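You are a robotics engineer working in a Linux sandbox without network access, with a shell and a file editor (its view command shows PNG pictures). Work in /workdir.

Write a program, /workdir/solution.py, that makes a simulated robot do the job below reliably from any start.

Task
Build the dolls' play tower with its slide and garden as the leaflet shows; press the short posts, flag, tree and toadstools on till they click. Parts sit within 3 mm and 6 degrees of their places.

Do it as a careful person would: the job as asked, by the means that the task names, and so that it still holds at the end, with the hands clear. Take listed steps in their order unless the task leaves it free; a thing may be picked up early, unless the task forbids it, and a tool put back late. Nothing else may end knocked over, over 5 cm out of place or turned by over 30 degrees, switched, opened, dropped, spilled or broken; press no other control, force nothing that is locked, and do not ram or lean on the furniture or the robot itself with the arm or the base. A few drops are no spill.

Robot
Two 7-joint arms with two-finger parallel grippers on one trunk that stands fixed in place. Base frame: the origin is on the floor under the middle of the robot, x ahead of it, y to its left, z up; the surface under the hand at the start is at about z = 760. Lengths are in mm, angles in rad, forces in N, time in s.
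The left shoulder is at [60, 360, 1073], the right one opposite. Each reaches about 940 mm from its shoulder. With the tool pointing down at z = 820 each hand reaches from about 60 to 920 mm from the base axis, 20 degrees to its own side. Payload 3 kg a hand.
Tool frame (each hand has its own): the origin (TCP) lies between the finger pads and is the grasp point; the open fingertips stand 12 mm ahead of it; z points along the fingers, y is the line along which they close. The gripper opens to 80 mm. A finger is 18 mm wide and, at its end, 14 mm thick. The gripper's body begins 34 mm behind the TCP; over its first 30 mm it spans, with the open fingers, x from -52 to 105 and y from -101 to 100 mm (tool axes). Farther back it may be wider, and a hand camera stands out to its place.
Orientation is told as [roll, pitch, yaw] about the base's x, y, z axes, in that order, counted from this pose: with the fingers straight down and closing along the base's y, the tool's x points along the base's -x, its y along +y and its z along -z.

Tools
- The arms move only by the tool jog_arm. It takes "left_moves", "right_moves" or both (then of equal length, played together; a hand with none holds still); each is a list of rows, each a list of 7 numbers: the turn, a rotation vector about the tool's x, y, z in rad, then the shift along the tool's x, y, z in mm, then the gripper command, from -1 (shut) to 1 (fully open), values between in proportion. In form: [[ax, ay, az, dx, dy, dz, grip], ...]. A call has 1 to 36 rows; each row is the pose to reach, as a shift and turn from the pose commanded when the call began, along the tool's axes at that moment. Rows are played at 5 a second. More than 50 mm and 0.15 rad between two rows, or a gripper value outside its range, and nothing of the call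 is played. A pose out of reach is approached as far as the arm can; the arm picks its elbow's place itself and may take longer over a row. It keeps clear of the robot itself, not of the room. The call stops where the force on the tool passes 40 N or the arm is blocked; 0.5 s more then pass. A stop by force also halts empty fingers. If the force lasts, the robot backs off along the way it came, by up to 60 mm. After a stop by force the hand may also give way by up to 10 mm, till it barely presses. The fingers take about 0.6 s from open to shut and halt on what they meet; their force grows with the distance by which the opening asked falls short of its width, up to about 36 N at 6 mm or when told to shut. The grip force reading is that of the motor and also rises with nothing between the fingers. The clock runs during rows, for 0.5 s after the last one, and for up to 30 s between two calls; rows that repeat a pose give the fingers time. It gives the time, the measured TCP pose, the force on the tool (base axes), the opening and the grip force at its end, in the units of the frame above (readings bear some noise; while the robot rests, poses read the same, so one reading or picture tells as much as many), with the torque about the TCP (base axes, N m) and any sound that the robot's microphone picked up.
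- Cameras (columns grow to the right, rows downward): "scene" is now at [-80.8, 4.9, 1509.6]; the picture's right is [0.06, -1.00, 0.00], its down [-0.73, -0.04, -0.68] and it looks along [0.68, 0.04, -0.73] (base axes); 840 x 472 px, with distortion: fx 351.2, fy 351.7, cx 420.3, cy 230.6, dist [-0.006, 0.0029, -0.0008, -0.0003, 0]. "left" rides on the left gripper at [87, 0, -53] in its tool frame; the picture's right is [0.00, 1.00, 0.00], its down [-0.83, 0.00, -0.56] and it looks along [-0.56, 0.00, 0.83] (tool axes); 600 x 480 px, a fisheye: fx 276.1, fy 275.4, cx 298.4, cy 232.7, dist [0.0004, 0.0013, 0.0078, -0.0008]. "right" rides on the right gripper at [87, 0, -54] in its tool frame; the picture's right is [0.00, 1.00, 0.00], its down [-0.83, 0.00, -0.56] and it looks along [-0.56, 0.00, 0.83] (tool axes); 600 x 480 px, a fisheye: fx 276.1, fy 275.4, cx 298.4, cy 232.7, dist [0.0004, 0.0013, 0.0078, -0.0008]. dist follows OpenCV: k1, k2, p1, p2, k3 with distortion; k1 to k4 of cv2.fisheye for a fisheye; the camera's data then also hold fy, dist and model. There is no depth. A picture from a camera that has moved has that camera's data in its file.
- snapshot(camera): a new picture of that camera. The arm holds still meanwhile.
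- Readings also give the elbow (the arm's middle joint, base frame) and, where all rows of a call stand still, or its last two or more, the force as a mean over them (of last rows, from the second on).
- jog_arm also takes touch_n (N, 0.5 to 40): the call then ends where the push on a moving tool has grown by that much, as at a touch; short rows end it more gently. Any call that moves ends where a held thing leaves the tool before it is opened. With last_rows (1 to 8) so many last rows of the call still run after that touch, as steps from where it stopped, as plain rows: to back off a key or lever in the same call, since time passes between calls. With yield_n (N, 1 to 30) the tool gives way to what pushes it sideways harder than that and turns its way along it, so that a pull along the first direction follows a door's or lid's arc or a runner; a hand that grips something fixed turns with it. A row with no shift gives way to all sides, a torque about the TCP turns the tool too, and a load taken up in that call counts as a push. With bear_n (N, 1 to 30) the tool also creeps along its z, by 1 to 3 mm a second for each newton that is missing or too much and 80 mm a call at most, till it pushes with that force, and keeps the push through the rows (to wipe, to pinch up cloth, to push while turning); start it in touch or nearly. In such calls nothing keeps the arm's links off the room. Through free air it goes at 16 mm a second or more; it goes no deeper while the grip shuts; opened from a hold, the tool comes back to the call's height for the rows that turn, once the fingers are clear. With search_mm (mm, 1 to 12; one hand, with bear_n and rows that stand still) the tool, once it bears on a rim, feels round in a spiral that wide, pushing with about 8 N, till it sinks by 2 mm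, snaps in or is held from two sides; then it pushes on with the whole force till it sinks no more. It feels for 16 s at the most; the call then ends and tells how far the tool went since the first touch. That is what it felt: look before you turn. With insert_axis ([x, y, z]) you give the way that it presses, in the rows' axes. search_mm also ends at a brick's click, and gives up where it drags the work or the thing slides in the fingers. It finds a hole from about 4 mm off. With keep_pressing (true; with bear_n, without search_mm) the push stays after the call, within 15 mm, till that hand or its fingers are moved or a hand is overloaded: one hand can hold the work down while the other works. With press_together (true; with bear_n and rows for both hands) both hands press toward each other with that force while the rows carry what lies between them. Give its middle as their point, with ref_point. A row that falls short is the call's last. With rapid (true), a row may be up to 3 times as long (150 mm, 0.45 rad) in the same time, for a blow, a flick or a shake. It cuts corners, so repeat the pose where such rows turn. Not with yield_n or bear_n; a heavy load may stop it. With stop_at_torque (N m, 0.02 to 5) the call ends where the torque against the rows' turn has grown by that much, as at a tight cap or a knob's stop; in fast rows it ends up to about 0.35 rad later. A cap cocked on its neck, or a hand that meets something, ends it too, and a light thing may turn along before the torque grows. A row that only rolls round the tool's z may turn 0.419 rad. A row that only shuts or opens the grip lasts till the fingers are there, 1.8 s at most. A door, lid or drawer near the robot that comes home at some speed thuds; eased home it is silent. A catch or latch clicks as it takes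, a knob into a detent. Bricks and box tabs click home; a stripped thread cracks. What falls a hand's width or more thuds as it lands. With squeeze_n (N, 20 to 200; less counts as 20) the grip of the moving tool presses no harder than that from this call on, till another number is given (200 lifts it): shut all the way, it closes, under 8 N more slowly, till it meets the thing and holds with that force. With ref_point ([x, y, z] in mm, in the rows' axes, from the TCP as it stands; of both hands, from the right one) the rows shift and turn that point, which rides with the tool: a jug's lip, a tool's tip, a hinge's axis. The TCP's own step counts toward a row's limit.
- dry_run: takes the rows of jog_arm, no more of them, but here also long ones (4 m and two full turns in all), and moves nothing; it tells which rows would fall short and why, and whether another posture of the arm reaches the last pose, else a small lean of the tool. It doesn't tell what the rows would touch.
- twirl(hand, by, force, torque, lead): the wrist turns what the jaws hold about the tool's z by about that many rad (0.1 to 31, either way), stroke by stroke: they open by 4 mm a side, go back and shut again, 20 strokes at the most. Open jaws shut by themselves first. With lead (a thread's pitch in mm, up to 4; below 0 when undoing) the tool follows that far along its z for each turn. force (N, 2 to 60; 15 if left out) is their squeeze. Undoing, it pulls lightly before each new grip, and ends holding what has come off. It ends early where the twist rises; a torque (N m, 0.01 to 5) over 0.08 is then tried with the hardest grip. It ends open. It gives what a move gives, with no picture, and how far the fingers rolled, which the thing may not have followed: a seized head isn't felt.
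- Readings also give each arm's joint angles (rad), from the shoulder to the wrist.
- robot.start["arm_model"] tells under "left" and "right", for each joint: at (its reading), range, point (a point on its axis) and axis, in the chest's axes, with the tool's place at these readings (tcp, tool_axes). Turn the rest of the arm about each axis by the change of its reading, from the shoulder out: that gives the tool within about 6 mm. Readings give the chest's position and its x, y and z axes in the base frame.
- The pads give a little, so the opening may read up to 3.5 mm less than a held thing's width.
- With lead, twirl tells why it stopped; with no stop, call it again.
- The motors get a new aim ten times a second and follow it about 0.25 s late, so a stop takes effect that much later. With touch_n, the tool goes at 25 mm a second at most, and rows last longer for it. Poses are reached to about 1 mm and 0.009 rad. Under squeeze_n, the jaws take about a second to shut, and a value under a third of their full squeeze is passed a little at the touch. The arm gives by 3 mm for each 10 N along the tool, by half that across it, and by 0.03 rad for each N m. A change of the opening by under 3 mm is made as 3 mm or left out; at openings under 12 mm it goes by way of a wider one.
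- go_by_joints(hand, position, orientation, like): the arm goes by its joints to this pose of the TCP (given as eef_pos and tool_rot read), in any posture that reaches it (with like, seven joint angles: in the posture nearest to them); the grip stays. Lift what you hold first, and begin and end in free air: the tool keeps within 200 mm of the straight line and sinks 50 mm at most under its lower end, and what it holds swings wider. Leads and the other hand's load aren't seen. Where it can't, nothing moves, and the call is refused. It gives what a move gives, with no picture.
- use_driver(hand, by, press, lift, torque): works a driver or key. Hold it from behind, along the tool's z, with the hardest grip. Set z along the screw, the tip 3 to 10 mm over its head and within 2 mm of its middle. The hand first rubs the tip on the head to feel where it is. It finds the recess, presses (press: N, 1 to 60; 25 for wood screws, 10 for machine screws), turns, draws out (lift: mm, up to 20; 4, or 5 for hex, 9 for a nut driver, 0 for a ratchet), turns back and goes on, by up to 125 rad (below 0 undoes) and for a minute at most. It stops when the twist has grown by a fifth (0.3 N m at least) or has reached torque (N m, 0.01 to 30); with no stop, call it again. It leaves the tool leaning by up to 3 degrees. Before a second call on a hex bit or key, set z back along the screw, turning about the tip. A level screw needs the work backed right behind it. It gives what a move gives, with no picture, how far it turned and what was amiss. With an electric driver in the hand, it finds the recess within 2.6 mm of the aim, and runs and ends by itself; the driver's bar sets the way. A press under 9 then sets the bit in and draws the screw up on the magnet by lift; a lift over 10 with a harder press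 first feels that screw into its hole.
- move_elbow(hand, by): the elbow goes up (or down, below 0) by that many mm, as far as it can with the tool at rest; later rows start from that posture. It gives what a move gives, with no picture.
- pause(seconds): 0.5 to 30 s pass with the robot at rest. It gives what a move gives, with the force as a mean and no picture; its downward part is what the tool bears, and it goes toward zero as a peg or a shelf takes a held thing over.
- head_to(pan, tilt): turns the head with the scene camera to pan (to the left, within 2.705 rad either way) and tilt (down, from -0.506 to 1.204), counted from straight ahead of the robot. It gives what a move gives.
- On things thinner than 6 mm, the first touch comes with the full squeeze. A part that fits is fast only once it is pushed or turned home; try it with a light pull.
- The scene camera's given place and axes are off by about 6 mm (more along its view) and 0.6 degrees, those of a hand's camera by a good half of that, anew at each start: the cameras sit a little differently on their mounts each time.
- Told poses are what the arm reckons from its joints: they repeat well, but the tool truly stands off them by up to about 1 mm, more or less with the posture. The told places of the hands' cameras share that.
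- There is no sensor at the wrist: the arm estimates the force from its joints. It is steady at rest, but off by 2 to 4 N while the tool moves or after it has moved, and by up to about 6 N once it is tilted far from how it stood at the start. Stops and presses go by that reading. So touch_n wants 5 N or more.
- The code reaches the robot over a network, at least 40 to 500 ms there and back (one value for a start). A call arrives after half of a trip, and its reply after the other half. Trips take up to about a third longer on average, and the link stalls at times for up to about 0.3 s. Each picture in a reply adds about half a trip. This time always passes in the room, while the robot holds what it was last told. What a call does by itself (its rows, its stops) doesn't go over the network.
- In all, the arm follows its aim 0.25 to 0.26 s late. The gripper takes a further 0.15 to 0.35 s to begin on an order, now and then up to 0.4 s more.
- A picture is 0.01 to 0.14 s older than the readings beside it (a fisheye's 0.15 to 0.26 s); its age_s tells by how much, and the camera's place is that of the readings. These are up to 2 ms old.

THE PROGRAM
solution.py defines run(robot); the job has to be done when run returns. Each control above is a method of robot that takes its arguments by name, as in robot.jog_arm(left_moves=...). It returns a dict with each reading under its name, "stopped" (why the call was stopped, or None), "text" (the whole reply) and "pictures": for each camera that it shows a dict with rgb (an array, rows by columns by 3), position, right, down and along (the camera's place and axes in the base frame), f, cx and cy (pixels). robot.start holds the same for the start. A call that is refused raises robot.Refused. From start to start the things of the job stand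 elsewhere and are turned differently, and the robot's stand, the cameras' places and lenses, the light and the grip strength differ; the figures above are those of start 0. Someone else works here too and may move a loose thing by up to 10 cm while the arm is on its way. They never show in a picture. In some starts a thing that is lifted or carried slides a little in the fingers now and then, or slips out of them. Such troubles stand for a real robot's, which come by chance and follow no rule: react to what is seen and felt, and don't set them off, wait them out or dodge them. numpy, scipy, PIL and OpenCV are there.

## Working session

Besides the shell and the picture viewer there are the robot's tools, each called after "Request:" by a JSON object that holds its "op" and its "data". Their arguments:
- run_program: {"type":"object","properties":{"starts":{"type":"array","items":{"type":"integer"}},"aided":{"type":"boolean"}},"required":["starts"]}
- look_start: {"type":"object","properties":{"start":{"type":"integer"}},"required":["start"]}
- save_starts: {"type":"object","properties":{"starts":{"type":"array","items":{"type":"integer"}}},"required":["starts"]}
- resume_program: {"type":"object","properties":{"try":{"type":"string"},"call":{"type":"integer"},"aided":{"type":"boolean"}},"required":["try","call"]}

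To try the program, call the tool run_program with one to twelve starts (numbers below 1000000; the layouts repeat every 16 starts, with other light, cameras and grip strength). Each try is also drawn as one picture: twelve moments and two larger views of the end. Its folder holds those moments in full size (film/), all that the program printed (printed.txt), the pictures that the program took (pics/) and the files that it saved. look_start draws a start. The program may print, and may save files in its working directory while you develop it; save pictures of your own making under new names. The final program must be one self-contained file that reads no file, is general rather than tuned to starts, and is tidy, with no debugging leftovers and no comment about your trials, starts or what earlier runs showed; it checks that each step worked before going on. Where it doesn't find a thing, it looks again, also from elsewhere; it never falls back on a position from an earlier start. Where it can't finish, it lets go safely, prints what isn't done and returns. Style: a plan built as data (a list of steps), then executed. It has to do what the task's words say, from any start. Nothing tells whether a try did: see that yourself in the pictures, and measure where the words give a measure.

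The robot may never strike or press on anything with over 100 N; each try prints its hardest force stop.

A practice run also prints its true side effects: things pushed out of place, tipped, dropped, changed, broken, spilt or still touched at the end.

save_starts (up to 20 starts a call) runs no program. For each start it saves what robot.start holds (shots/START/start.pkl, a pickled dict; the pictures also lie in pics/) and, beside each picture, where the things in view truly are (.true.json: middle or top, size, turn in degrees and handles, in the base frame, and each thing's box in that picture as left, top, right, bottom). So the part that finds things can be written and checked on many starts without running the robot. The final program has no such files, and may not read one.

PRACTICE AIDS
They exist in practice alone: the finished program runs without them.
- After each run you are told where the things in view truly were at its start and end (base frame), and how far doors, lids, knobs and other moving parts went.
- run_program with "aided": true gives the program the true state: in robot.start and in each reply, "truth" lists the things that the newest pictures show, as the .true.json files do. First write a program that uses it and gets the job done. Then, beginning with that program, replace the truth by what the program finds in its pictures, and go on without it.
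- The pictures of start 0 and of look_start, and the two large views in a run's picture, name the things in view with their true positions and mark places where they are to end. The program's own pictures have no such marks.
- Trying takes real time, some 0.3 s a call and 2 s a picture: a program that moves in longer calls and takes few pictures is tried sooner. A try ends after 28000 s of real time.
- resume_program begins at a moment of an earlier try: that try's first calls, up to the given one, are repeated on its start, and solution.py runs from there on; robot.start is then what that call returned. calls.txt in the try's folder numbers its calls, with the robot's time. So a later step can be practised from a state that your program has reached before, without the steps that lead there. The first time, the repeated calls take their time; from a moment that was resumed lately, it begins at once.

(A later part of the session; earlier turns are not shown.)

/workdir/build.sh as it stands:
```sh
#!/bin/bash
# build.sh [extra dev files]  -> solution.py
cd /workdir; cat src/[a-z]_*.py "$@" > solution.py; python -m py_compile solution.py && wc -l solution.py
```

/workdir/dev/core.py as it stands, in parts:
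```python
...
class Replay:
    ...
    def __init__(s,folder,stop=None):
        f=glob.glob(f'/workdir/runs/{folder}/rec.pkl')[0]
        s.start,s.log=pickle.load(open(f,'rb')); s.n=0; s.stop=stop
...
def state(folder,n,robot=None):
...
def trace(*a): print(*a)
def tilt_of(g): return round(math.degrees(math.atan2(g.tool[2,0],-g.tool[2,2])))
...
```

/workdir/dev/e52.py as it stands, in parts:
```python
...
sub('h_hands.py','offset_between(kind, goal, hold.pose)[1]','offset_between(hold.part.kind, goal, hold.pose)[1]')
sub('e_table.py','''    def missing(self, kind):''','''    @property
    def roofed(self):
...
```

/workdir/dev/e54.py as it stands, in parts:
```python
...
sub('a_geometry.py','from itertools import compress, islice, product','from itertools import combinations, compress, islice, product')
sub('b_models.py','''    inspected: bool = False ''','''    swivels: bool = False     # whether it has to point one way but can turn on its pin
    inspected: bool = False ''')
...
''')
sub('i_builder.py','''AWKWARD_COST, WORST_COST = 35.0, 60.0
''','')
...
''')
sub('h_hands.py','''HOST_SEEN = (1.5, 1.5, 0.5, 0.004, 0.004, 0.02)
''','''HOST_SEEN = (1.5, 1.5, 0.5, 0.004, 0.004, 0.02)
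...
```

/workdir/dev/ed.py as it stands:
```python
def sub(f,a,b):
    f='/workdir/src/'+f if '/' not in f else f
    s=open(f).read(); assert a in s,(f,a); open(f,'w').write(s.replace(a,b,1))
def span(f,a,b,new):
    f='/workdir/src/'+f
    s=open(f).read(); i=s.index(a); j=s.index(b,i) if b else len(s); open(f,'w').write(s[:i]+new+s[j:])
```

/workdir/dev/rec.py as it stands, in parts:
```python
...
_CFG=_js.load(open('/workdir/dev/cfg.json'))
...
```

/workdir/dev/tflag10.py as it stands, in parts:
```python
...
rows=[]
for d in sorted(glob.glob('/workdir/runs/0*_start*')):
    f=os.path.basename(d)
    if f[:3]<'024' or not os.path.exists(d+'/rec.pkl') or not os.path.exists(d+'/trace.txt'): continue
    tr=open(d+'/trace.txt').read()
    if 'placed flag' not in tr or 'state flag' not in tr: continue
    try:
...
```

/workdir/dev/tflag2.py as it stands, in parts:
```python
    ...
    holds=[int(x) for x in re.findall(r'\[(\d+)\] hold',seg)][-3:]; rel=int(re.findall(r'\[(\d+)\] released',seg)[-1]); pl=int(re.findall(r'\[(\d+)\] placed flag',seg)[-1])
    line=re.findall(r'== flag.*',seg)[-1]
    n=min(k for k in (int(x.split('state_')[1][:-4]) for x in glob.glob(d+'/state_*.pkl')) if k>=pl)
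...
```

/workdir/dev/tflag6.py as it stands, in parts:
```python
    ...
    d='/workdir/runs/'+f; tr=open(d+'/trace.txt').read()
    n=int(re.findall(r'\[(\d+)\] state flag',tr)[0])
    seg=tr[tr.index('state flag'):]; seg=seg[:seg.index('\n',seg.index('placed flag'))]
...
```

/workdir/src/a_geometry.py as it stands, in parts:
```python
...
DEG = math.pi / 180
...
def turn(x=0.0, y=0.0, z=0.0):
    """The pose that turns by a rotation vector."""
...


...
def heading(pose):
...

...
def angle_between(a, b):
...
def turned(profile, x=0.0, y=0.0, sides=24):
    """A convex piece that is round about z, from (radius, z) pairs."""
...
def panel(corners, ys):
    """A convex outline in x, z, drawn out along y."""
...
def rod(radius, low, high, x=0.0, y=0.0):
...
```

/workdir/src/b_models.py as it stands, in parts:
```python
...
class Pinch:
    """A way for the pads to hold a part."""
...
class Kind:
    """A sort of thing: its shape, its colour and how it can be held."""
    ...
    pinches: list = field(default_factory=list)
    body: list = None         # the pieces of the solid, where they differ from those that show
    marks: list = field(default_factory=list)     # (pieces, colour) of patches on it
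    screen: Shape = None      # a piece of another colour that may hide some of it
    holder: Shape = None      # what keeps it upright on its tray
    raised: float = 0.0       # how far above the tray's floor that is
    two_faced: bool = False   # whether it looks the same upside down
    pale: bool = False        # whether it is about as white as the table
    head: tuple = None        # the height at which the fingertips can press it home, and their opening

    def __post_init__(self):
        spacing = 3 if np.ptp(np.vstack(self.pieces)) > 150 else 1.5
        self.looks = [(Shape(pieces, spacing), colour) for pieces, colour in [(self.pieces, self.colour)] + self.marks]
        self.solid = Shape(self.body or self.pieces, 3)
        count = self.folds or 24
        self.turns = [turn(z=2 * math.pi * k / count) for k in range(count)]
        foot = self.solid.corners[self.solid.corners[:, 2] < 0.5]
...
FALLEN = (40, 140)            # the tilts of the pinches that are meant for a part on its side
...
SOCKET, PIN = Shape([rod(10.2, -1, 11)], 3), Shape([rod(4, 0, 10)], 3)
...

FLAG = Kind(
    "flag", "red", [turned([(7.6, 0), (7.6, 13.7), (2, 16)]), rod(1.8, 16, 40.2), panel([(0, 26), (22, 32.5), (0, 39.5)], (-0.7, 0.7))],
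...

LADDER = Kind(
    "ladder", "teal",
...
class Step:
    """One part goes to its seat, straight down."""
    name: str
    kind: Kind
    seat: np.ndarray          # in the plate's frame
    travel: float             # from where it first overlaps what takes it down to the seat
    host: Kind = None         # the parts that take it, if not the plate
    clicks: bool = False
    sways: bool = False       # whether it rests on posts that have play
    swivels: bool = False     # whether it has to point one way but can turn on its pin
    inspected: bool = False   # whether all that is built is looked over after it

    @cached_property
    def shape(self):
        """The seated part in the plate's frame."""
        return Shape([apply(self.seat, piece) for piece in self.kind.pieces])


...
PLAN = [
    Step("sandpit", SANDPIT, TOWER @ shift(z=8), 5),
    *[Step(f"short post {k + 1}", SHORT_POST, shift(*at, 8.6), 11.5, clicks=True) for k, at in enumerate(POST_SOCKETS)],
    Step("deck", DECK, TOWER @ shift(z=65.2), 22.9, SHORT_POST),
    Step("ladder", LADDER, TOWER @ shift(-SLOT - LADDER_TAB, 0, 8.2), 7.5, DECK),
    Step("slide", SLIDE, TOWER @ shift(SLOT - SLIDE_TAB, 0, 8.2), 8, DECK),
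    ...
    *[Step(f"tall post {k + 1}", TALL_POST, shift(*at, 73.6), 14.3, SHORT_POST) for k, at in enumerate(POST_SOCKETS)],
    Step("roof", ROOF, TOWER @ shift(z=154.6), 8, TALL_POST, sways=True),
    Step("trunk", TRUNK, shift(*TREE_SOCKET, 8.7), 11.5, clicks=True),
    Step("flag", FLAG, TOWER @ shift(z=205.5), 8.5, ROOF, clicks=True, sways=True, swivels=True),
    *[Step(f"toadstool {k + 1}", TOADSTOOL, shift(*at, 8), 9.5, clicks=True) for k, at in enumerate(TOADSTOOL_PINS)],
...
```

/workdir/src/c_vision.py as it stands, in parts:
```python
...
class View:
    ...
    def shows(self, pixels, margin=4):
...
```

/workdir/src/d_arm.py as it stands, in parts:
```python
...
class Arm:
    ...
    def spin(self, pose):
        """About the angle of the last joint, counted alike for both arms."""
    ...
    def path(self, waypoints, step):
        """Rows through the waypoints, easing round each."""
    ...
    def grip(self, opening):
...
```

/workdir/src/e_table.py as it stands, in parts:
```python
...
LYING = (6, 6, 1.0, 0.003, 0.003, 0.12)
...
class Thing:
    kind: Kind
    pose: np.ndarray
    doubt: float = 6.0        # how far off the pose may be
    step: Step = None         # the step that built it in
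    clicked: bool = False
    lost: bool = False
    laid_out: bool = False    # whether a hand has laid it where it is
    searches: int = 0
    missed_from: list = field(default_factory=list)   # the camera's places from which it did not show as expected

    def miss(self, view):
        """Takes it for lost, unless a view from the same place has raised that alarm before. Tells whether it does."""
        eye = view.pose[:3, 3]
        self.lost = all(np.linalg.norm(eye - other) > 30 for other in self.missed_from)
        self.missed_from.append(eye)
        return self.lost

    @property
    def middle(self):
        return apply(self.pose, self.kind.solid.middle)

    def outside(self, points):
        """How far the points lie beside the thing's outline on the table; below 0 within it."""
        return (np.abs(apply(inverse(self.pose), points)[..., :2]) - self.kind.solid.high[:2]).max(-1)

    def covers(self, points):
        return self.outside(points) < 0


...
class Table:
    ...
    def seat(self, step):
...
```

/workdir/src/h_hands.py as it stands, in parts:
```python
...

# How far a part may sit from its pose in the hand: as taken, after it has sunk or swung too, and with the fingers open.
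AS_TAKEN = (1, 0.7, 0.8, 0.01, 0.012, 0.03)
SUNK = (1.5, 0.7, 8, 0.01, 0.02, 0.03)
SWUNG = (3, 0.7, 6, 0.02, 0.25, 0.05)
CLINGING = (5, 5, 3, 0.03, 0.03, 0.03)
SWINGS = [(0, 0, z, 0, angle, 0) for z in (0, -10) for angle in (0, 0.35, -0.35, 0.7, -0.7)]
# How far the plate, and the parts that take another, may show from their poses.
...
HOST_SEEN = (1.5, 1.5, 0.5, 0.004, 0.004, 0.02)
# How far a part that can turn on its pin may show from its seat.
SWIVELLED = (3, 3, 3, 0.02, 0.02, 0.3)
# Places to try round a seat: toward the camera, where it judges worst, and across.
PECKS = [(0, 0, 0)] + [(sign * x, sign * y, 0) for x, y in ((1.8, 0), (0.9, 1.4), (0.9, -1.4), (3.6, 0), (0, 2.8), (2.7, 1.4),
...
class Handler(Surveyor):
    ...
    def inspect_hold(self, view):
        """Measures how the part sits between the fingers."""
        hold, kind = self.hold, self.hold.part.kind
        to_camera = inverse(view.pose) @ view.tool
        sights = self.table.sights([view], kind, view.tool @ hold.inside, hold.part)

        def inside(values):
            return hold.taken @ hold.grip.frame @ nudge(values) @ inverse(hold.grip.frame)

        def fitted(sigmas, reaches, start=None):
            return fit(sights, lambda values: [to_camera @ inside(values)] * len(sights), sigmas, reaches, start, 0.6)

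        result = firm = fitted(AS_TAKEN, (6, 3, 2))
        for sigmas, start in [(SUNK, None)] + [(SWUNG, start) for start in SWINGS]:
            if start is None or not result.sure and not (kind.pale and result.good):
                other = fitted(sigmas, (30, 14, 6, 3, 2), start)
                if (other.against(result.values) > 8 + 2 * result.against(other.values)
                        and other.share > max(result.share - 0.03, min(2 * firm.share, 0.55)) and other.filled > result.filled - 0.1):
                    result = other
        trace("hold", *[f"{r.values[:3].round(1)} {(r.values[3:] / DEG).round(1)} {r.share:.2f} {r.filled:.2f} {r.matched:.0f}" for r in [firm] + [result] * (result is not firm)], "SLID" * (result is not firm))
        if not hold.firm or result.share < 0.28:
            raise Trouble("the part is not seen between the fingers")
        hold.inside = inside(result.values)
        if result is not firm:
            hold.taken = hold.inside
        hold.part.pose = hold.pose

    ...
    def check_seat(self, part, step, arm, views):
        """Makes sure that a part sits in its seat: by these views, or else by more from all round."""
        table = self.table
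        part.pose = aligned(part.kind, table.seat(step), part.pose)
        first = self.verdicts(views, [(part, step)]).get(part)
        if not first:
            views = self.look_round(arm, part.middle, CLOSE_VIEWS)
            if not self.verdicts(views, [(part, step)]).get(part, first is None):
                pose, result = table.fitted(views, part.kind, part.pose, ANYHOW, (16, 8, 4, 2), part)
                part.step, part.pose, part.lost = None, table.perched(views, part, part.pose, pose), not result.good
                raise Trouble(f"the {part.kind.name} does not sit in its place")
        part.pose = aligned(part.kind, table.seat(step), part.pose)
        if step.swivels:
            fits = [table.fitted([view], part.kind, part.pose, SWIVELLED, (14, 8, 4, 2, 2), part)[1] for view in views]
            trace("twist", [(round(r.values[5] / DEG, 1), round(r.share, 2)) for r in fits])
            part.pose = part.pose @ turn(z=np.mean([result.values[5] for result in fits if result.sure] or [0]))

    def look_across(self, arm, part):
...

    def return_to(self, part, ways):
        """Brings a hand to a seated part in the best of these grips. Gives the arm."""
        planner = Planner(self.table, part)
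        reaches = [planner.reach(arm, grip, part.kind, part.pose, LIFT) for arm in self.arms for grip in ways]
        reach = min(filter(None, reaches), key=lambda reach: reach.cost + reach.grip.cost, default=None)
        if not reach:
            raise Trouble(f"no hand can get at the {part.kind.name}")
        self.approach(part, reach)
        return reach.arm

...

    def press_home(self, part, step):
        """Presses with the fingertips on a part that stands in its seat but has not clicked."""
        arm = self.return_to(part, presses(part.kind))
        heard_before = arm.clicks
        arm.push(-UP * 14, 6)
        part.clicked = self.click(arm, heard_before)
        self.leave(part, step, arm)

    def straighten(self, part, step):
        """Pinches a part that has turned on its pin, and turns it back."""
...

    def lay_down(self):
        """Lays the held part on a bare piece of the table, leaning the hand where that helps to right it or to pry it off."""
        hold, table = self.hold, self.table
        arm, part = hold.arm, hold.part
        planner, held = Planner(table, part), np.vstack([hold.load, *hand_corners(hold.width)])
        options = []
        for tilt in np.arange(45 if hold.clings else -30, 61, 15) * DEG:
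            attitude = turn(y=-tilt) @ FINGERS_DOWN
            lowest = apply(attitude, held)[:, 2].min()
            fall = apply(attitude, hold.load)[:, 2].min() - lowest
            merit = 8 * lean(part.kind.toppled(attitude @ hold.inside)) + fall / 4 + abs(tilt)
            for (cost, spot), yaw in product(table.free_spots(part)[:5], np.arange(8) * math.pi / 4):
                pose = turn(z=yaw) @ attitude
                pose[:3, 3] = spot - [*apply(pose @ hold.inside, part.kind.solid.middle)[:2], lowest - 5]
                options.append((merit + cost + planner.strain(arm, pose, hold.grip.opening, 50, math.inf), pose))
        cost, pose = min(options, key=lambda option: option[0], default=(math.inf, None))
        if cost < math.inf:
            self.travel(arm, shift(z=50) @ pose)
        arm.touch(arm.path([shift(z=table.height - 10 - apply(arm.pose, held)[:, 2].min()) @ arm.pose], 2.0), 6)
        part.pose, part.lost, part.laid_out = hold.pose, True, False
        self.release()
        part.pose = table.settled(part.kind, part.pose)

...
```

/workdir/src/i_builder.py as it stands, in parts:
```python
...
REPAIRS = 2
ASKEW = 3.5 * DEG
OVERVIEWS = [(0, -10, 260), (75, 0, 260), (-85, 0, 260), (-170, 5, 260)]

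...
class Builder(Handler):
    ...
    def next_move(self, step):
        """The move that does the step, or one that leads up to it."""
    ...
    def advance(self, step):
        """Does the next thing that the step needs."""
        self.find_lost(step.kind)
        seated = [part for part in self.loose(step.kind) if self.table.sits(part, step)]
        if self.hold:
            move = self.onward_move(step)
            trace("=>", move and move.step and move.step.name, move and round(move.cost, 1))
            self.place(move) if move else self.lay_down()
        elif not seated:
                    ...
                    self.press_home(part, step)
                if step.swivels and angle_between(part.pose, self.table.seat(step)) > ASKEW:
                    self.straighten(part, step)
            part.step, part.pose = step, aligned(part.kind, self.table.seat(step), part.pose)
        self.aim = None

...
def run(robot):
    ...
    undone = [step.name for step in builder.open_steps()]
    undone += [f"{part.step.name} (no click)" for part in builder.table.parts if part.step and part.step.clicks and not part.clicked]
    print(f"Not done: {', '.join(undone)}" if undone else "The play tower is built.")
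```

```bash
cd /workdir/dev && cp -r ../src ../old/src_055 && cat > e56.py <<'EOF'
from ed import *
sub('b_models.py','''    swivels: bool = False     # whether it has to point one way but can turn on its pin
''','')
sub('b_models.py',', sways=True, swivels=True)',', sways=True)')
sub('b_models.py','''    head: tuple = None ''','''    rolls: bool = False       # whether it has to point one way but is round where the pads hold it
    head: tuple = None ''')
span('b_models.py','FLAG = Kind(','LADDER = Kind(','''# The flag is best held with its pennant toward the hand's camera, where a small turn shows.
FLAG = Kind(
    "flag", "red", [turned([(7.6, 0), (7.6, 13.7), (2, 16)]), rod(1.8, 16, 40.2), panel([(0, 26), (22, 32.5), (0, 39.5)], (-0.7, 0.7))],
    1, [Pinch((0, 0, 9), 15.4, yaws=yaws, backs=(6, 8, 10.5), cost=cost)
        for yaws, cost in (((165, 195), 0), ((150, 180, 210), 0.3), ((0, 15, -15, 30, -30), 2))]
    + [Pinch((0, 0, 7), 15.2, yaws=(*range(45, 136, 15), *range(225, 316, 15)), backs=(9, 11.5), cost=3, tilts=FALLEN)],
    holder=PIN, rolls=True, head=(16, 7))

''')
old=open('/workdir/old/src_053/h_hands.py').read()
span('h_hands.py','    def return_to(','    def lay_down(',old[old.index('    def press_home('):old.index('    def lay_down(')])
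sub('h_hands.py','''# How far a part may sit from its pose in the hand: as taken, after it has sunk or swung too, and with the fingers open.
AS_TAKEN = (1, 0.7, 0.8, 0.01, 0.012, 0.03)
''','''# How far a part may sit from its pose in the hand: as taken, after it has rolled, sunk or swung, and with the fingers open.
AS_TAKEN = (1, 0.7, 0.8, 0.01, 0.012, 0.03)
ROLLED = (1, 0.7, 0.8, 0.01, 0.012, 0.3)
''')
sub('h_hands.py','''SWINGS = [''','''ROLLS = [(0, 0, 0, 0, 0, angle) for angle in (0.2, -0.2)]
SWINGS = [''')
sub('h_hands.py','''# How far a part that can turn on its pin may show from its seat.
SWIVELLED = (3, 3, 3, 0.02, 0.02, 0.3)
''','''# How far a part that can roll may show from its seat, and the turn from which it is out of place there.
SWIVELLED = (3, 3, 3, 0.02, 0.02, 0.3)
ASKEW = 6 * DEG
''')
sub('h_hands.py','''        result = firm = fitted(AS_TAKEN, (6, 3, 2))
''','''        result = firm = fitted(AS_TAKEN, (6, 3, 2))
        for start in ROLLS * kind.rolls:
            other = fitted(ROLLED, (14, 6, 3, 2), start)
            if other.against(result.values) > 16 + 2 * result.against(other.values):
                result = other
''')
sub('h_hands.py','''        if step.swivels:
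''','''        if part.kind.rolls:
''')
sub('h_hands.py','''            part.pose = part.pose @ turn(z=np.mean([result.values[5] for result in fits if result.sure] or [0]))
''','''            part.askew = abs(np.mean([result.values[5] for result in fits if result.sure] or [0])) > ASKEW
''')
sub('e_table.py','''    clicked: bool = False
''','''    clicked: bool = False
    askew: bool = False       # whether it has clicked in pointing another way than it should
''')
sub('i_builder.py','''ASKEW = 3.5 * DEG
''','')
sub('i_builder.py','''                if step.swivels and angle_between(part.pose, self.table.seat(step)) > ASKEW:
                    self.straighten(part, step)
''','')
sub('i_builder.py','''    undone += [f"{part.step.name} (no click)" for part in builder.table.parts if part.step and part.step.clicks and not part.clicked]
''','''    built = [part for part in builder.table.parts if part.step]
    undone += [f"{part.step.name} (no click)" for part in built if part.step.clicks and not part.clicked]
    undone += [f"{part.step.name} (sits turned)" for part in built if part.askew]
''')
EOF
python e56.py && diff -r ../old/src_053 ../src | grep -v "^[<>] *$" | head -120
cat > tflag11.py <<'EOF'
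from core import *
import re,core
core.trace=lambda *a:None
step=[s for s in PLAN if s.kind is FLAG][0]
for d in sorted(glob.glob('/workdir/runs/0*_start*')):
    f=os.path.basename(d)
    if f[:3]<'030' or not os.path.exists(d+'/rec.pkl') or not os.path.exists(d+'/trace.txt'): continue
    tr=open(d+'/trace.txt').read()
    if 'placed flag' not in tr or 'state flag' not in tr: continue
    try:
        n=int(re.findall(r'\[(\d+)\] state flag',tr)[0]); was=re.findall(r'== flag.*',tr)[-1]
        b=state(f,n); t0=time.time(); m=b.next_move(step)
        print(f'{f:13}',int(f.split('start')[1])%16,was[8:],'|',m.part.kind.name,m.step and m.step.name,m.take.arm.name,tilt_of(m.take.grip),round(heading(m.take.grip.frame)/DEG),'cost',round(m.take.grip.cost,1),round(m.take.cost,1),round(m.put.cost,1),'spins',round(m.take.arm.spin(m.take.tool)/DEG),round(m.take.arm.spin(m.put.tool)/DEG),round(time.time()-t0,1),flush=True)
    except Exception as e: print(f,repr(e))
EOF
timeout 570 python tflag11.py
```

```text
diff -r ../old/src_053/a_geometry.py ../src/a_geometry.py
7c7
< from itertools import compress, islice, product
---
> from itertools import combinations, compress, islice, product
diff -r ../old/src_053/b_models.py ../src/b_models.py
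32a33
>     rolls: bool = False       # whether it has to point one way but is round where the pads hold it
147a149
> # The flag is best held with its pennant toward the hand's camera, where a small turn shows.
150,153c152,155
<     1, [Pinch((0, 0, 9), 15.4, yaws=(0, 180), backs=(6, 8, 10.5))]
<     + [Pinch((0, 0, 9), 15.4, yaws=(by, -by, 180 + by, 180 - by), backs=(6, 8), cost=by / 40) for by in (15, 30)]
<     + [Pinch((0, 0, 7), 15.2, yaws=(*range(45, 136, 15), *range(225, 316, 15)), backs=(9, 11.5), cost=1, tilts=FALLEN)],
<     holder=PIN, head=(16, 7))
---
>     1, [Pinch((0, 0, 9), 15.4, yaws=yaws, backs=(6, 8, 10.5), cost=cost)
>         for yaws, cost in (((165, 195), 0), ((150, 180, 210), 0.3), ((0, 15, -15, 30, -30), 2))]
>     + [Pinch((0, 0, 7), 15.2, yaws=(*range(45, 136, 15), *range(225, 316, 15)), backs=(9, 11.5), cost=3, tilts=FALLEN)],
>     holder=PIN, rolls=True, head=(16, 7))
diff -r ../old/src_053/e_table.py ../src/e_table.py
17a18
>     askew: bool = False       # whether it has clicked in pointing another way than it should
diff -r ../old/src_053/f_planner.py ../src/f_planner.py
17a18,19
> # The cost from which a move is awkward, and that from which it is not made.
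> AWKWARD_COST, WORST_COST = 35.0, 60.0
169c171
<     def reach(self, arm, grip, kind, pose, lift, bound=math.inf, taking=False):
---
>     def reach(self, arm, grip, kind, pose, lift, bound=WORST_COST, taking=False):
diff -r ../old/src_053/h_hands.py ../src/h_hands.py
5c5
< # How far a part may sit from its pose in the hand: as taken, after it has sunk or swung too, and with the fingers open.
---
> # How far a part may sit from its pose in the hand: as taken, after it has rolled, sunk or swung, and with the fingers open.
6a7
> ROLLED = (1, 0.7, 0.8, 0.01, 0.012, 0.3)
9a11
> ROLLS = [(0, 0, 0, 0, 0, angle) for angle in (0.2, -0.2)]
13a16,18
> # How far a part that can roll may show from its seat, and the turn from which it is out of place there.
> SWIVELLED = (3, 3, 3, 0.02, 0.02, 0.3)
> ASKEW = 6 * DEG
129a135,138
>         for start in ROLLS * kind.rolls:
>             other = fitted(ROLLED, (14, 6, 3, 2), start)
>             if other.against(result.values) > 16 + 2 * result.against(other.values):
>                 result = other
337a347,350
>         if part.kind.rolls:
>             fits = [table.fitted([view], part.kind, part.pose, SWIVELLED, (14, 8, 4, 2, 2), part)[1] for view in views]
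>             trace("twist", [(round(r.values[5] / DEG, 1), round(r.share, 2)) for r in fits])
>             part.askew = abs(np.mean([result.values[5] for result in fits if result.sure] or [0])) > ASKEW
diff -r ../old/src_053/i_builder.py ../src/i_builder.py
6d5
< AWKWARD_COST, WORST_COST = 35.0, 60.0
54c53
<         """The best move that sets aside another part which is in the way of this one, or None."""
---
>         """The best move that sets aside another part which is in the way of this one, alone or with a second, or None."""
56,62c55,65
<         for other in self.loose():
<             if other is not part and min(distance(other.pose, part.pose), distance(other.pose, seat)) < 140:
<                 freed = Planner(self.table, part, other).transfer(self.arms, part, seat, step.travel, bound)
<                 move = freed and self.set_aside(other, bound - freed.cost, part.pose)
<                 if move:
<                     best = move
<                     best.cost = bound = move.cost + freed.cost
---
>         near = [other for other in self.loose()
>                 if other is not part and min(distance(other.pose, part.pose), distance(other.pose, seat)) < 140]
>         aside = cache(lambda other: self.set_aside(other, bound, part.pose))
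>         for extra, size in ((0, 1), (3 * DETOUR_COST, 2)):
>             for group in combinations(near, size):
>                 freed = Planner(self.table, part, *group).transfer(self.arms, part, seat, step.travel, bound - extra)
>                 if freed and all(map(aside, group)):
>                     moves = sorted(map(aside, group), key=lambda move: move.cost)
>                     cost = extra + freed.cost + sum(move.cost for move in moves)
>                     if cost < bound:
>                         best, bound = replace(moves[0], cost=cost), cost
79c82
<         neighbours = sorted((other for other in gaps if gaps[other] < 40), key=gaps.get)
---
>         neighbours = sorted((other for other in gaps if gaps[other] < 60), key=gaps.get)
211c214,216
<     undone += [f"{part.step.name} (no click)" for part in builder.table.parts if part.step and part.step.clicks and not part.clicked]
---
>     built = [part for part in builder.table.parts if part.step]
>     undone += [f"{part.step.name} (no click)" for part in built if part.step.clicks and not part.clicked]
>     undone += [f"{part.step.name} (sits turned)" for part in built if part.askew]
030_start67   3 flag right 16 16 (0, 0, 9) 2.9 | flag flag right 8 165 cost 0.7 2.3 0.6 spins -69 -109 0.5
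030_start75   11 flag right 0 0 (0, 0, 9) 2.2 | flag flag right 8 165 cost 0.7 1.9 0.6 spins -67 -121 0.2
030_start77   13 flag right 40 40 (0, 0, 7) 21.5 | toadstool None right 0 0 cost 0.0 0.0 0.0 spins 30 -3 19.8
030_start84   4 flag right 8 8 (0, 0, 9) 2.7 | flag flag right 16 165 cost 1.0 1.0 0.9 spins -68 -45 0.1
030_start90   10 flag left 8 8 (0, 0, 9) 2.2 | flag flag right 8 165 cost 0.7 0.9 0.7 spins -57 -35 0.1
030_start95   15 flag right 16 16 (0, 0, 9) 3.6 | flag flag right 16 150 cost 1.9 1.4 0.3 spins -55 -26 0.2
033_start100  4 flag right 8 8 (0, 0, 9) 2.5 | flag flag right 16 165 cost 1.0 0.7 0.9 spins -67 -45 0.1
033_start110  14 flag left 0 0 (0, 0, 9) 0.9 | flag None right 16 150 cost 1.9 1.8 0.1 spins -45 66 3.9
033_start111  15 flag right 16 16 (0, 0, 9) 4.4 | flag flag right 16 150 cost 1.9 1.6 0.3 spins -55 -28 0.3
033_start66   2 flag right 0 0 (0, 0, 9) 2.5 | flag flag right 8 150 cost 1.0 1.2 0.6 spins -43 88 0.2
033_start70   6 flag right 8 8 (0, 0, 9) 2.7 | flag flag right 8 165 cost 0.1 0.8 1.5 spins -61 -37 0.1
033_start73   9 flag right 8 8 (0, 0, 9) 2.9 | flag flag right 8 165 cost 0.7 1.5 0.5 spins -68 30 0.1
033_start92   12 flag right 0 0 (0, 0, 9) 1.5 | flag flag right 8 150 cost 1.0 1.1 0.6 spins -53 -109 0.2
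036_start104  8 flag left 0 0 (0, 0, 9) 2.1 | flag flag left 0 30 cost 2.0 1.1 1.0 spins -19 -129 0.6
036_start106  10 flag left 8 8 (0, 0, 9) 2.9 | flag flag right 8 165 cost 0.7 1.1 0.7 spins -57 -36 0.1
036_start65   1 flag right 0 0 (0, 0, 9) 1.3 | flag None right 16 165 cost 1.0 0.9 0.0 spins -62 51 2.7
036_start69   5 flag right 0 0 (0, 0, 9) 1.8 | flag flag right 8 150 cost 1.0 1.1 0.6 spins -62 -117 0.1
036_start71   7 flag right 16 16 (0, 0, 9) 3.5 | flag flag right 24 150 cost 2.4 0.5 0.5 spins -54 50 0.2
036_start83   3 flag right 8 8 (0, 0, 9) 2.1 | flag flag right 8 165 cost 0.7 1.3 0.6 spins -70 -108 0.1
036_start91   11 flag right 8 8 (0, 0, 9) 2.7 | flag flag right 16 165 cost 1.0 1.0 0.9 spins -63 -118 0.2
051_start109  13 flag right 8 8 (0, 0, 9) 1.9 | flag flag right 16 165 cost 1.0 1.0 0.9 spins -75 53 0.2
051_start116  4 flag right 8 8 (0, 0, 9) 2.6 | flag flag right 16 165 cost 1.0 0.9 0.9 spins -67 -45 0.2
051_start126  14 flag right 0 0 (0, 0, 9) 3.3 | flag flag right 0 30 cost 2.0 0.6 2.0 spins 70 92 0.4
051_start76   12 flag right 0 0 (0, 0, 9) 1.5 | flag flag right 8 150 cost 1.0 1.0 0.6 spins -53 -109 0.2
051_start82   2 flag left 8 8 (0, 0, 9) 2.5 | flag flag right 0 165 cost 0.0 1.7 0.9 spins -61 73 0.2
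051_start86   6 flag right 8 8 (0, 0, 9) 2.8 | flag flag right 8 165 cost 0.7 1.1 0.7 spins -61 -37 0.1
051_start89   9 flag right 8 8 (0, 0, 9) 3.0 | flag flag right 8 165 cost 0.7 1.5 0.5 spins -68 29 0.1
051_start96   0 flag left 0 0 (0, 0, 9) 1.9 | flag flag right 8 165 cost 0.7 1.8 0.6 spins -50 -112 0.2
055_start69 IndexError('list index out of range')
```

```bash
cd /workdir && grep -h "== flag\|== toadstool None" runs/033_start110/trace.txt runs/036_start65/trace.txt runs/030_start77/trace.txt; cat > dev/twist.py <<'EOF'
_fitted=Table.fitted
def _tw(self,views,kind,pose,sigmas=LYING,*a,**k):
    p,r=_fitted(self,views,kind,pose,sigmas,*a,**k)
    if kind is FLAG and sigmas[5]==0.1: p=p@turn(z=_CFG['twist']*DEG)
    return p,r
Table.fitted=_tw
EOF
echo '{"state":"/workdir/runs/036_start69/state_454.pkl","until":"toadstool 1","skip_inspect":true,"twist":0}' > dev/cfg.json; ./build.sh dev/rec.py dev/twist.py
```

```text
[486] == flag None right 16 16 (0, 0, 9) 9.2
[503] == flag flag left 0 0 (0, 0, 9) 0.9
[573] == flag None right 8 8 (0, 0, 9) 3.7
[590] == flag flag right 0 0 (0, 0, 9) 1.3
[477] == toadstool None right 0 0 (0, 0, 18) 29.5
[494] == flag flag right 40 40 (0, 0, 7) 21.5
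2705 solution.py
```

Request:
{"op": "resume_program", "data": {"try": "036_start69", "call": 454}}

```text
start 69: the program ran to its end; ended at 1017 s after 23 calls; force stops 0; side effects: none; picture: runs/057_start69/film.png
truly, at the start (base frame, mm): tower lawn plate middle [630.0, -26.0, 770.0], turned 2.0 degrees; toy sandpit middle [819.0, -310.0, 773.0], turned -84.0 degrees; tall post middle [651.0, 247.0, 808.0], turned -89.0 degrees; tall post middle [652.0, 203.0, 808.0], turned -89.0 degrees; tall post middle [653.0, 159.0, 808.0], turned -89.0 degrees; tall post middle [653.0, 115.0, 808.0], turned -89.0 degrees; tower deck middle [740.0, 213.0, 776.0], turned -89.0 degrees; slide chute middle [903.0, -256.0, 804.0], turned -84.0 degrees; toy ladder middle [809.0, -220.0, 804.0], turned 96.0 degrees; toy railing middle [741.0, 119.0, 787.0], turned 1.0 degrees; toy railing middle [879.0, 121.0, 787.0], turned 1.0 degrees; tower roof middle [878.0, 213.0, 794.0], turned -89.0 degrees; short post middle [606.0, 246.0, 804.0], turned -89.0 degrees; short post middle [607.0, 202.0, 804.0], turned -89.0 degrees; short post middle [608.0, 158.0, 804.0], turned -89.0 degrees; short post middle [608.0, 114.0, 804.0], turned -89.0 degrees
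truly, at the end (base frame, mm): tower lawn plate middle [629.0, -27.0, 770.0], turned 2.0 degrees; toy sandpit middle [590.0, -6.0, 777.0], turned -178.0 degrees; tall post middle [629.0, 35.0, 878.0], turned -176.0 degrees; tall post middle [549.0, 33.0, 878.0], turned -72.0 degrees; tall post middle [552.0, -47.0, 878.0], turned -87.0 degrees; tall post middle [632.0, -44.0, 878.0], turned 2.0 degrees; tower deck middle [591.0, -6.0, 829.0], turned 2.0 degrees; slide chute middle [692.0, -1.0, 808.0], turned 3.0 degrees; toy ladder middle [528.0, -9.0, 808.0], turned -178.0 degrees; toy railing middle [592.0, -49.0, 847.0], turned -178.0 degrees; toy railing middle [589.0, 36.0, 847.0], turned -177.0 degrees; tower roof middle [590.0, -6.0, 944.0], turned -88.0 degrees; short post middle [629.0, 35.0, 809.0], turned -146.0 degrees; short post middle [632.0, -45.0, 809.0], turned -12.0 degrees; short post middle [549.0, 32.0, 809.0], turned -72.0 degrees; short post middle [552.0, -48.0, 809.0], turned -72.0 degrees
calls 23 real s 59 cpu s 3
```

```bash
cd /workdir && cat runs/057_start69/trace.txt; echo '{"state":"/workdir/runs/036_start69/state_454.pkl","until":"toadstool 1","skip_inspect":true,"twist":10}' > dev/cfg.json
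```

```text
[454] state flag
[454] == flag flag right 8 8 (0, 0, 9) 2.7
[458] part [ 0.07 -0.03  0.02 -0.    0.   -0.  ] 0.99 1.0 289
[463] hold [0.5 0.1 0.1] [-0.2 -0.2 -0.7] 0.87 0.99 165 
[463] plate [ 0.35 -0.74 -0.  ] [0.   0.   0.18] 0.98 488
[463] host [-0.84  0.14 -0.12] [-0.01  0.02 -0.06] 0.88 507
[463] off [-1.9  -0.05 56.81] 0.9
[465] hold [0.5 0.1 0.1] [-0.1 -0.3 -1.1] 0.86 0.98 170 
[465] plate [-0.05 -0.03 -0.06] [ 0.01  0.01 -0.03] 0.98 1017
[465] host [-0.87  0.12 -0.46] [-0.21  0.24 -0.08] 0.99 1084
[465] off [-0.56 -0.3  22.81] 0.3
[467] hold [0.5 0.  0. ] [-0.1 -0.4 -1.3] 0.87 0.98 171 
[467] plate [-0.09 -0.03 -0.04] [ 0.02  0.01 -0.06] 0.97 1073
[467] host [-0.94  0.18 -0.49] [-0.27  0.32  0.03] 0.98 1092
[467] off [ 0.33  0.67 12.58] 0.5
[470] lined [-0.47  0.59 12.11] 0.2
[471] heard snap
[471] sunk [-0.07  0.62  0.81] [ 0.2 -0.6  2.8]
[472] centred [ 0.98 -0.7  -0.  ] [ 0.58  0.3  -0.4 ]
[475] released 0.97 1.00 170 0.00 0.00 0
[477] plate [ 0.26 -0.06 -0.12] [0.01 0.01 0.02] 0.96 939
[477] placed flag [-0.81 -0.27 -0.13] [ 0.59 -0.27  0.49] 0.87 0.98 296 plate [628.84 -27.71 760.  ]
[477] twist [(np.float64(-1.4), np.float64(0.98)), (np.float64(-1.5), np.float64(0.93))]
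```

Request:
{"op": "resume_program", "data": {"try": "036_start69", "call": 454}}

```text
start 69: the program ran to its end; ended at 1015 s after 22 calls; force stops 0; side effects: none; picture: runs/058_start69/film.png
truly, at the start (base frame, mm): tower lawn plate middle [630.0, -26.0, 770.0], turned 2.0 degrees; toy sandpit middle [819.0, -310.0, 773.0], turned -84.0 degrees; tall post middle [651.0, 247.0, 808.0], turned -89.0 degrees; tall post middle [652.0, 203.0, 808.0], turned -89.0 degrees; tall post middle [653.0, 159.0, 808.0], turned -89.0 degrees; tall post middle [653.0, 115.0, 808.0], turned -89.0 degrees; tower deck middle [740.0, 213.0, 776.0], turned -89.0 degrees; slide chute middle [903.0, -256.0, 804.0], turned -84.0 degrees; toy ladder middle [809.0, -220.0, 804.0], turned 96.0 degrees; toy railing middle [741.0, 119.0, 787.0], turned 1.0 degrees; toy railing middle [879.0, 121.0, 787.0], turned 1.0 degrees; tower roof middle [878.0, 213.0, 794.0], turned -89.0 degrees; short post middle [606.0, 246.0, 804.0], turned -89.0 degrees; short post middle [607.0, 202.0, 804.0], turned -89.0 degrees; short post middle [608.0, 158.0, 804.0], turned -89.0 degrees; short post middle [608.0, 114.0, 804.0], turned -89.0 degrees
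truly, at the end (base frame, mm): tower lawn plate middle [629.0, -27.0, 770.0], turned 2.0 degrees; toy sandpit middle [590.0, -6.0, 777.0], turned -178.0 degrees; tall post middle [629.0, 35.0, 878.0], turned -176.0 degrees; tall post middle [549.0, 33.0, 878.0], turned -72.0 degrees; tall post middle [552.0, -47.0, 878.0], turned -87.0 degrees; tall post middle [632.0, -45.0, 878.0], turned 2.0 degrees; tower deck middle [591.0, -6.0, 829.0], turned 2.0 degrees; slide chute middle [692.0, -1.0, 808.0], turned 3.0 degrees; toy ladder middle [528.0, -9.0, 808.0], turned -178.0 degrees; toy railing middle [592.0, -49.0, 847.0], turned -178.0 degrees; toy railing middle [589.0, 36.0, 847.0], turned -177.0 degrees; tower roof middle [590.0, -6.0, 944.0], turned -88.0 degrees; short post middle [629.0, 35.0, 809.0], turned -146.0 degrees; short post middle [549.0, 32.0, 809.0], turned -72.0 degrees; short post middle [552.0, -48.0, 809.0], turned -72.0 degrees; toy flag middle [597.0, -6.0, 985.0], turned 1.0 degrees
calls 22 real s 56 cpu s 3
```

```bash
cd /workdir && cat runs/058_start69/trace.txt
```

```text
[454] state flag
[454] == flag flag right 8 8 (0, 0, 9) 2.7
[458] part [ 0.   -0.16  0.12 -0.   -0.   -0.  ] 0.98 1.0 283
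[463] hold [0.6 0.3 0.3] [-0.3 -0.  -0. ] 0.66 0.86 119 [0.7 0.2 0.3] [-0.2 -0.1 -8.5] 0.97 1.00 162 SLID
[463] plate [ 0.1  -0.32  0.01] [ 0.01 -0.    0.13] 0.97 484
[463] host [-1.    0.09 -0.15] [-0.01  0.05 -0.06] 0.95 546
[463] off [-0.49 -0.69 57.05] 8.8
[465] hold [ 0.1 -0.  -0.1] [-0.1 -0.1 -0. ] 0.89 0.98 157 
[465] plate [-0.04 -0.27 -0.07] [ 0.01  0.01 -0.01] 0.97 1008
[465] host [-0.99 -0.04 -0.14] [-0.07  0.11 -0.03] 0.93 1024
[465] off [-0.6  -0.42 22.68] 0.3
[467] hold [ 0.1 -0.1 -0.1] [-0.1 -0.1 -0.1] 0.90 0.99 160 
[467] plate [ 0.33 -0.13 -0.05] [ 0.    0.01 -0.04] 0.96 1041
[467] host [-1.21 -0.13 -0.51] [-0.13  0.27 -0.12] 0.94 1065
[467] off [ 0.5   0.26 12.94] 0.2
[469] lined [ 0.02 -0.02 12.67] 0.3
[470] heard snap
[470] sunk [0.03 0.91 0.77] [0.2 0.  2.5]
[471] centred [ 1.13 -0.73 -0.  ] [ 0.14  0.3  -0.41]
[474] released 0.99 1.00 167 0.00 0.00 0
[476] plate [-0.05 -0.18 -0.17] [0.02 0.01 0.05] 0.96 935
[476] placed flag [-0.83 -0.18 -0.38] [-0.04 -0.32 -0.87] 0.94 0.96 317 plate [628.71 -27.76 760.  ]
[476] twist [(np.float64(-1.4), np.float64(0.99)), (np.float64(-2.0), np.float64(0.92))]
```

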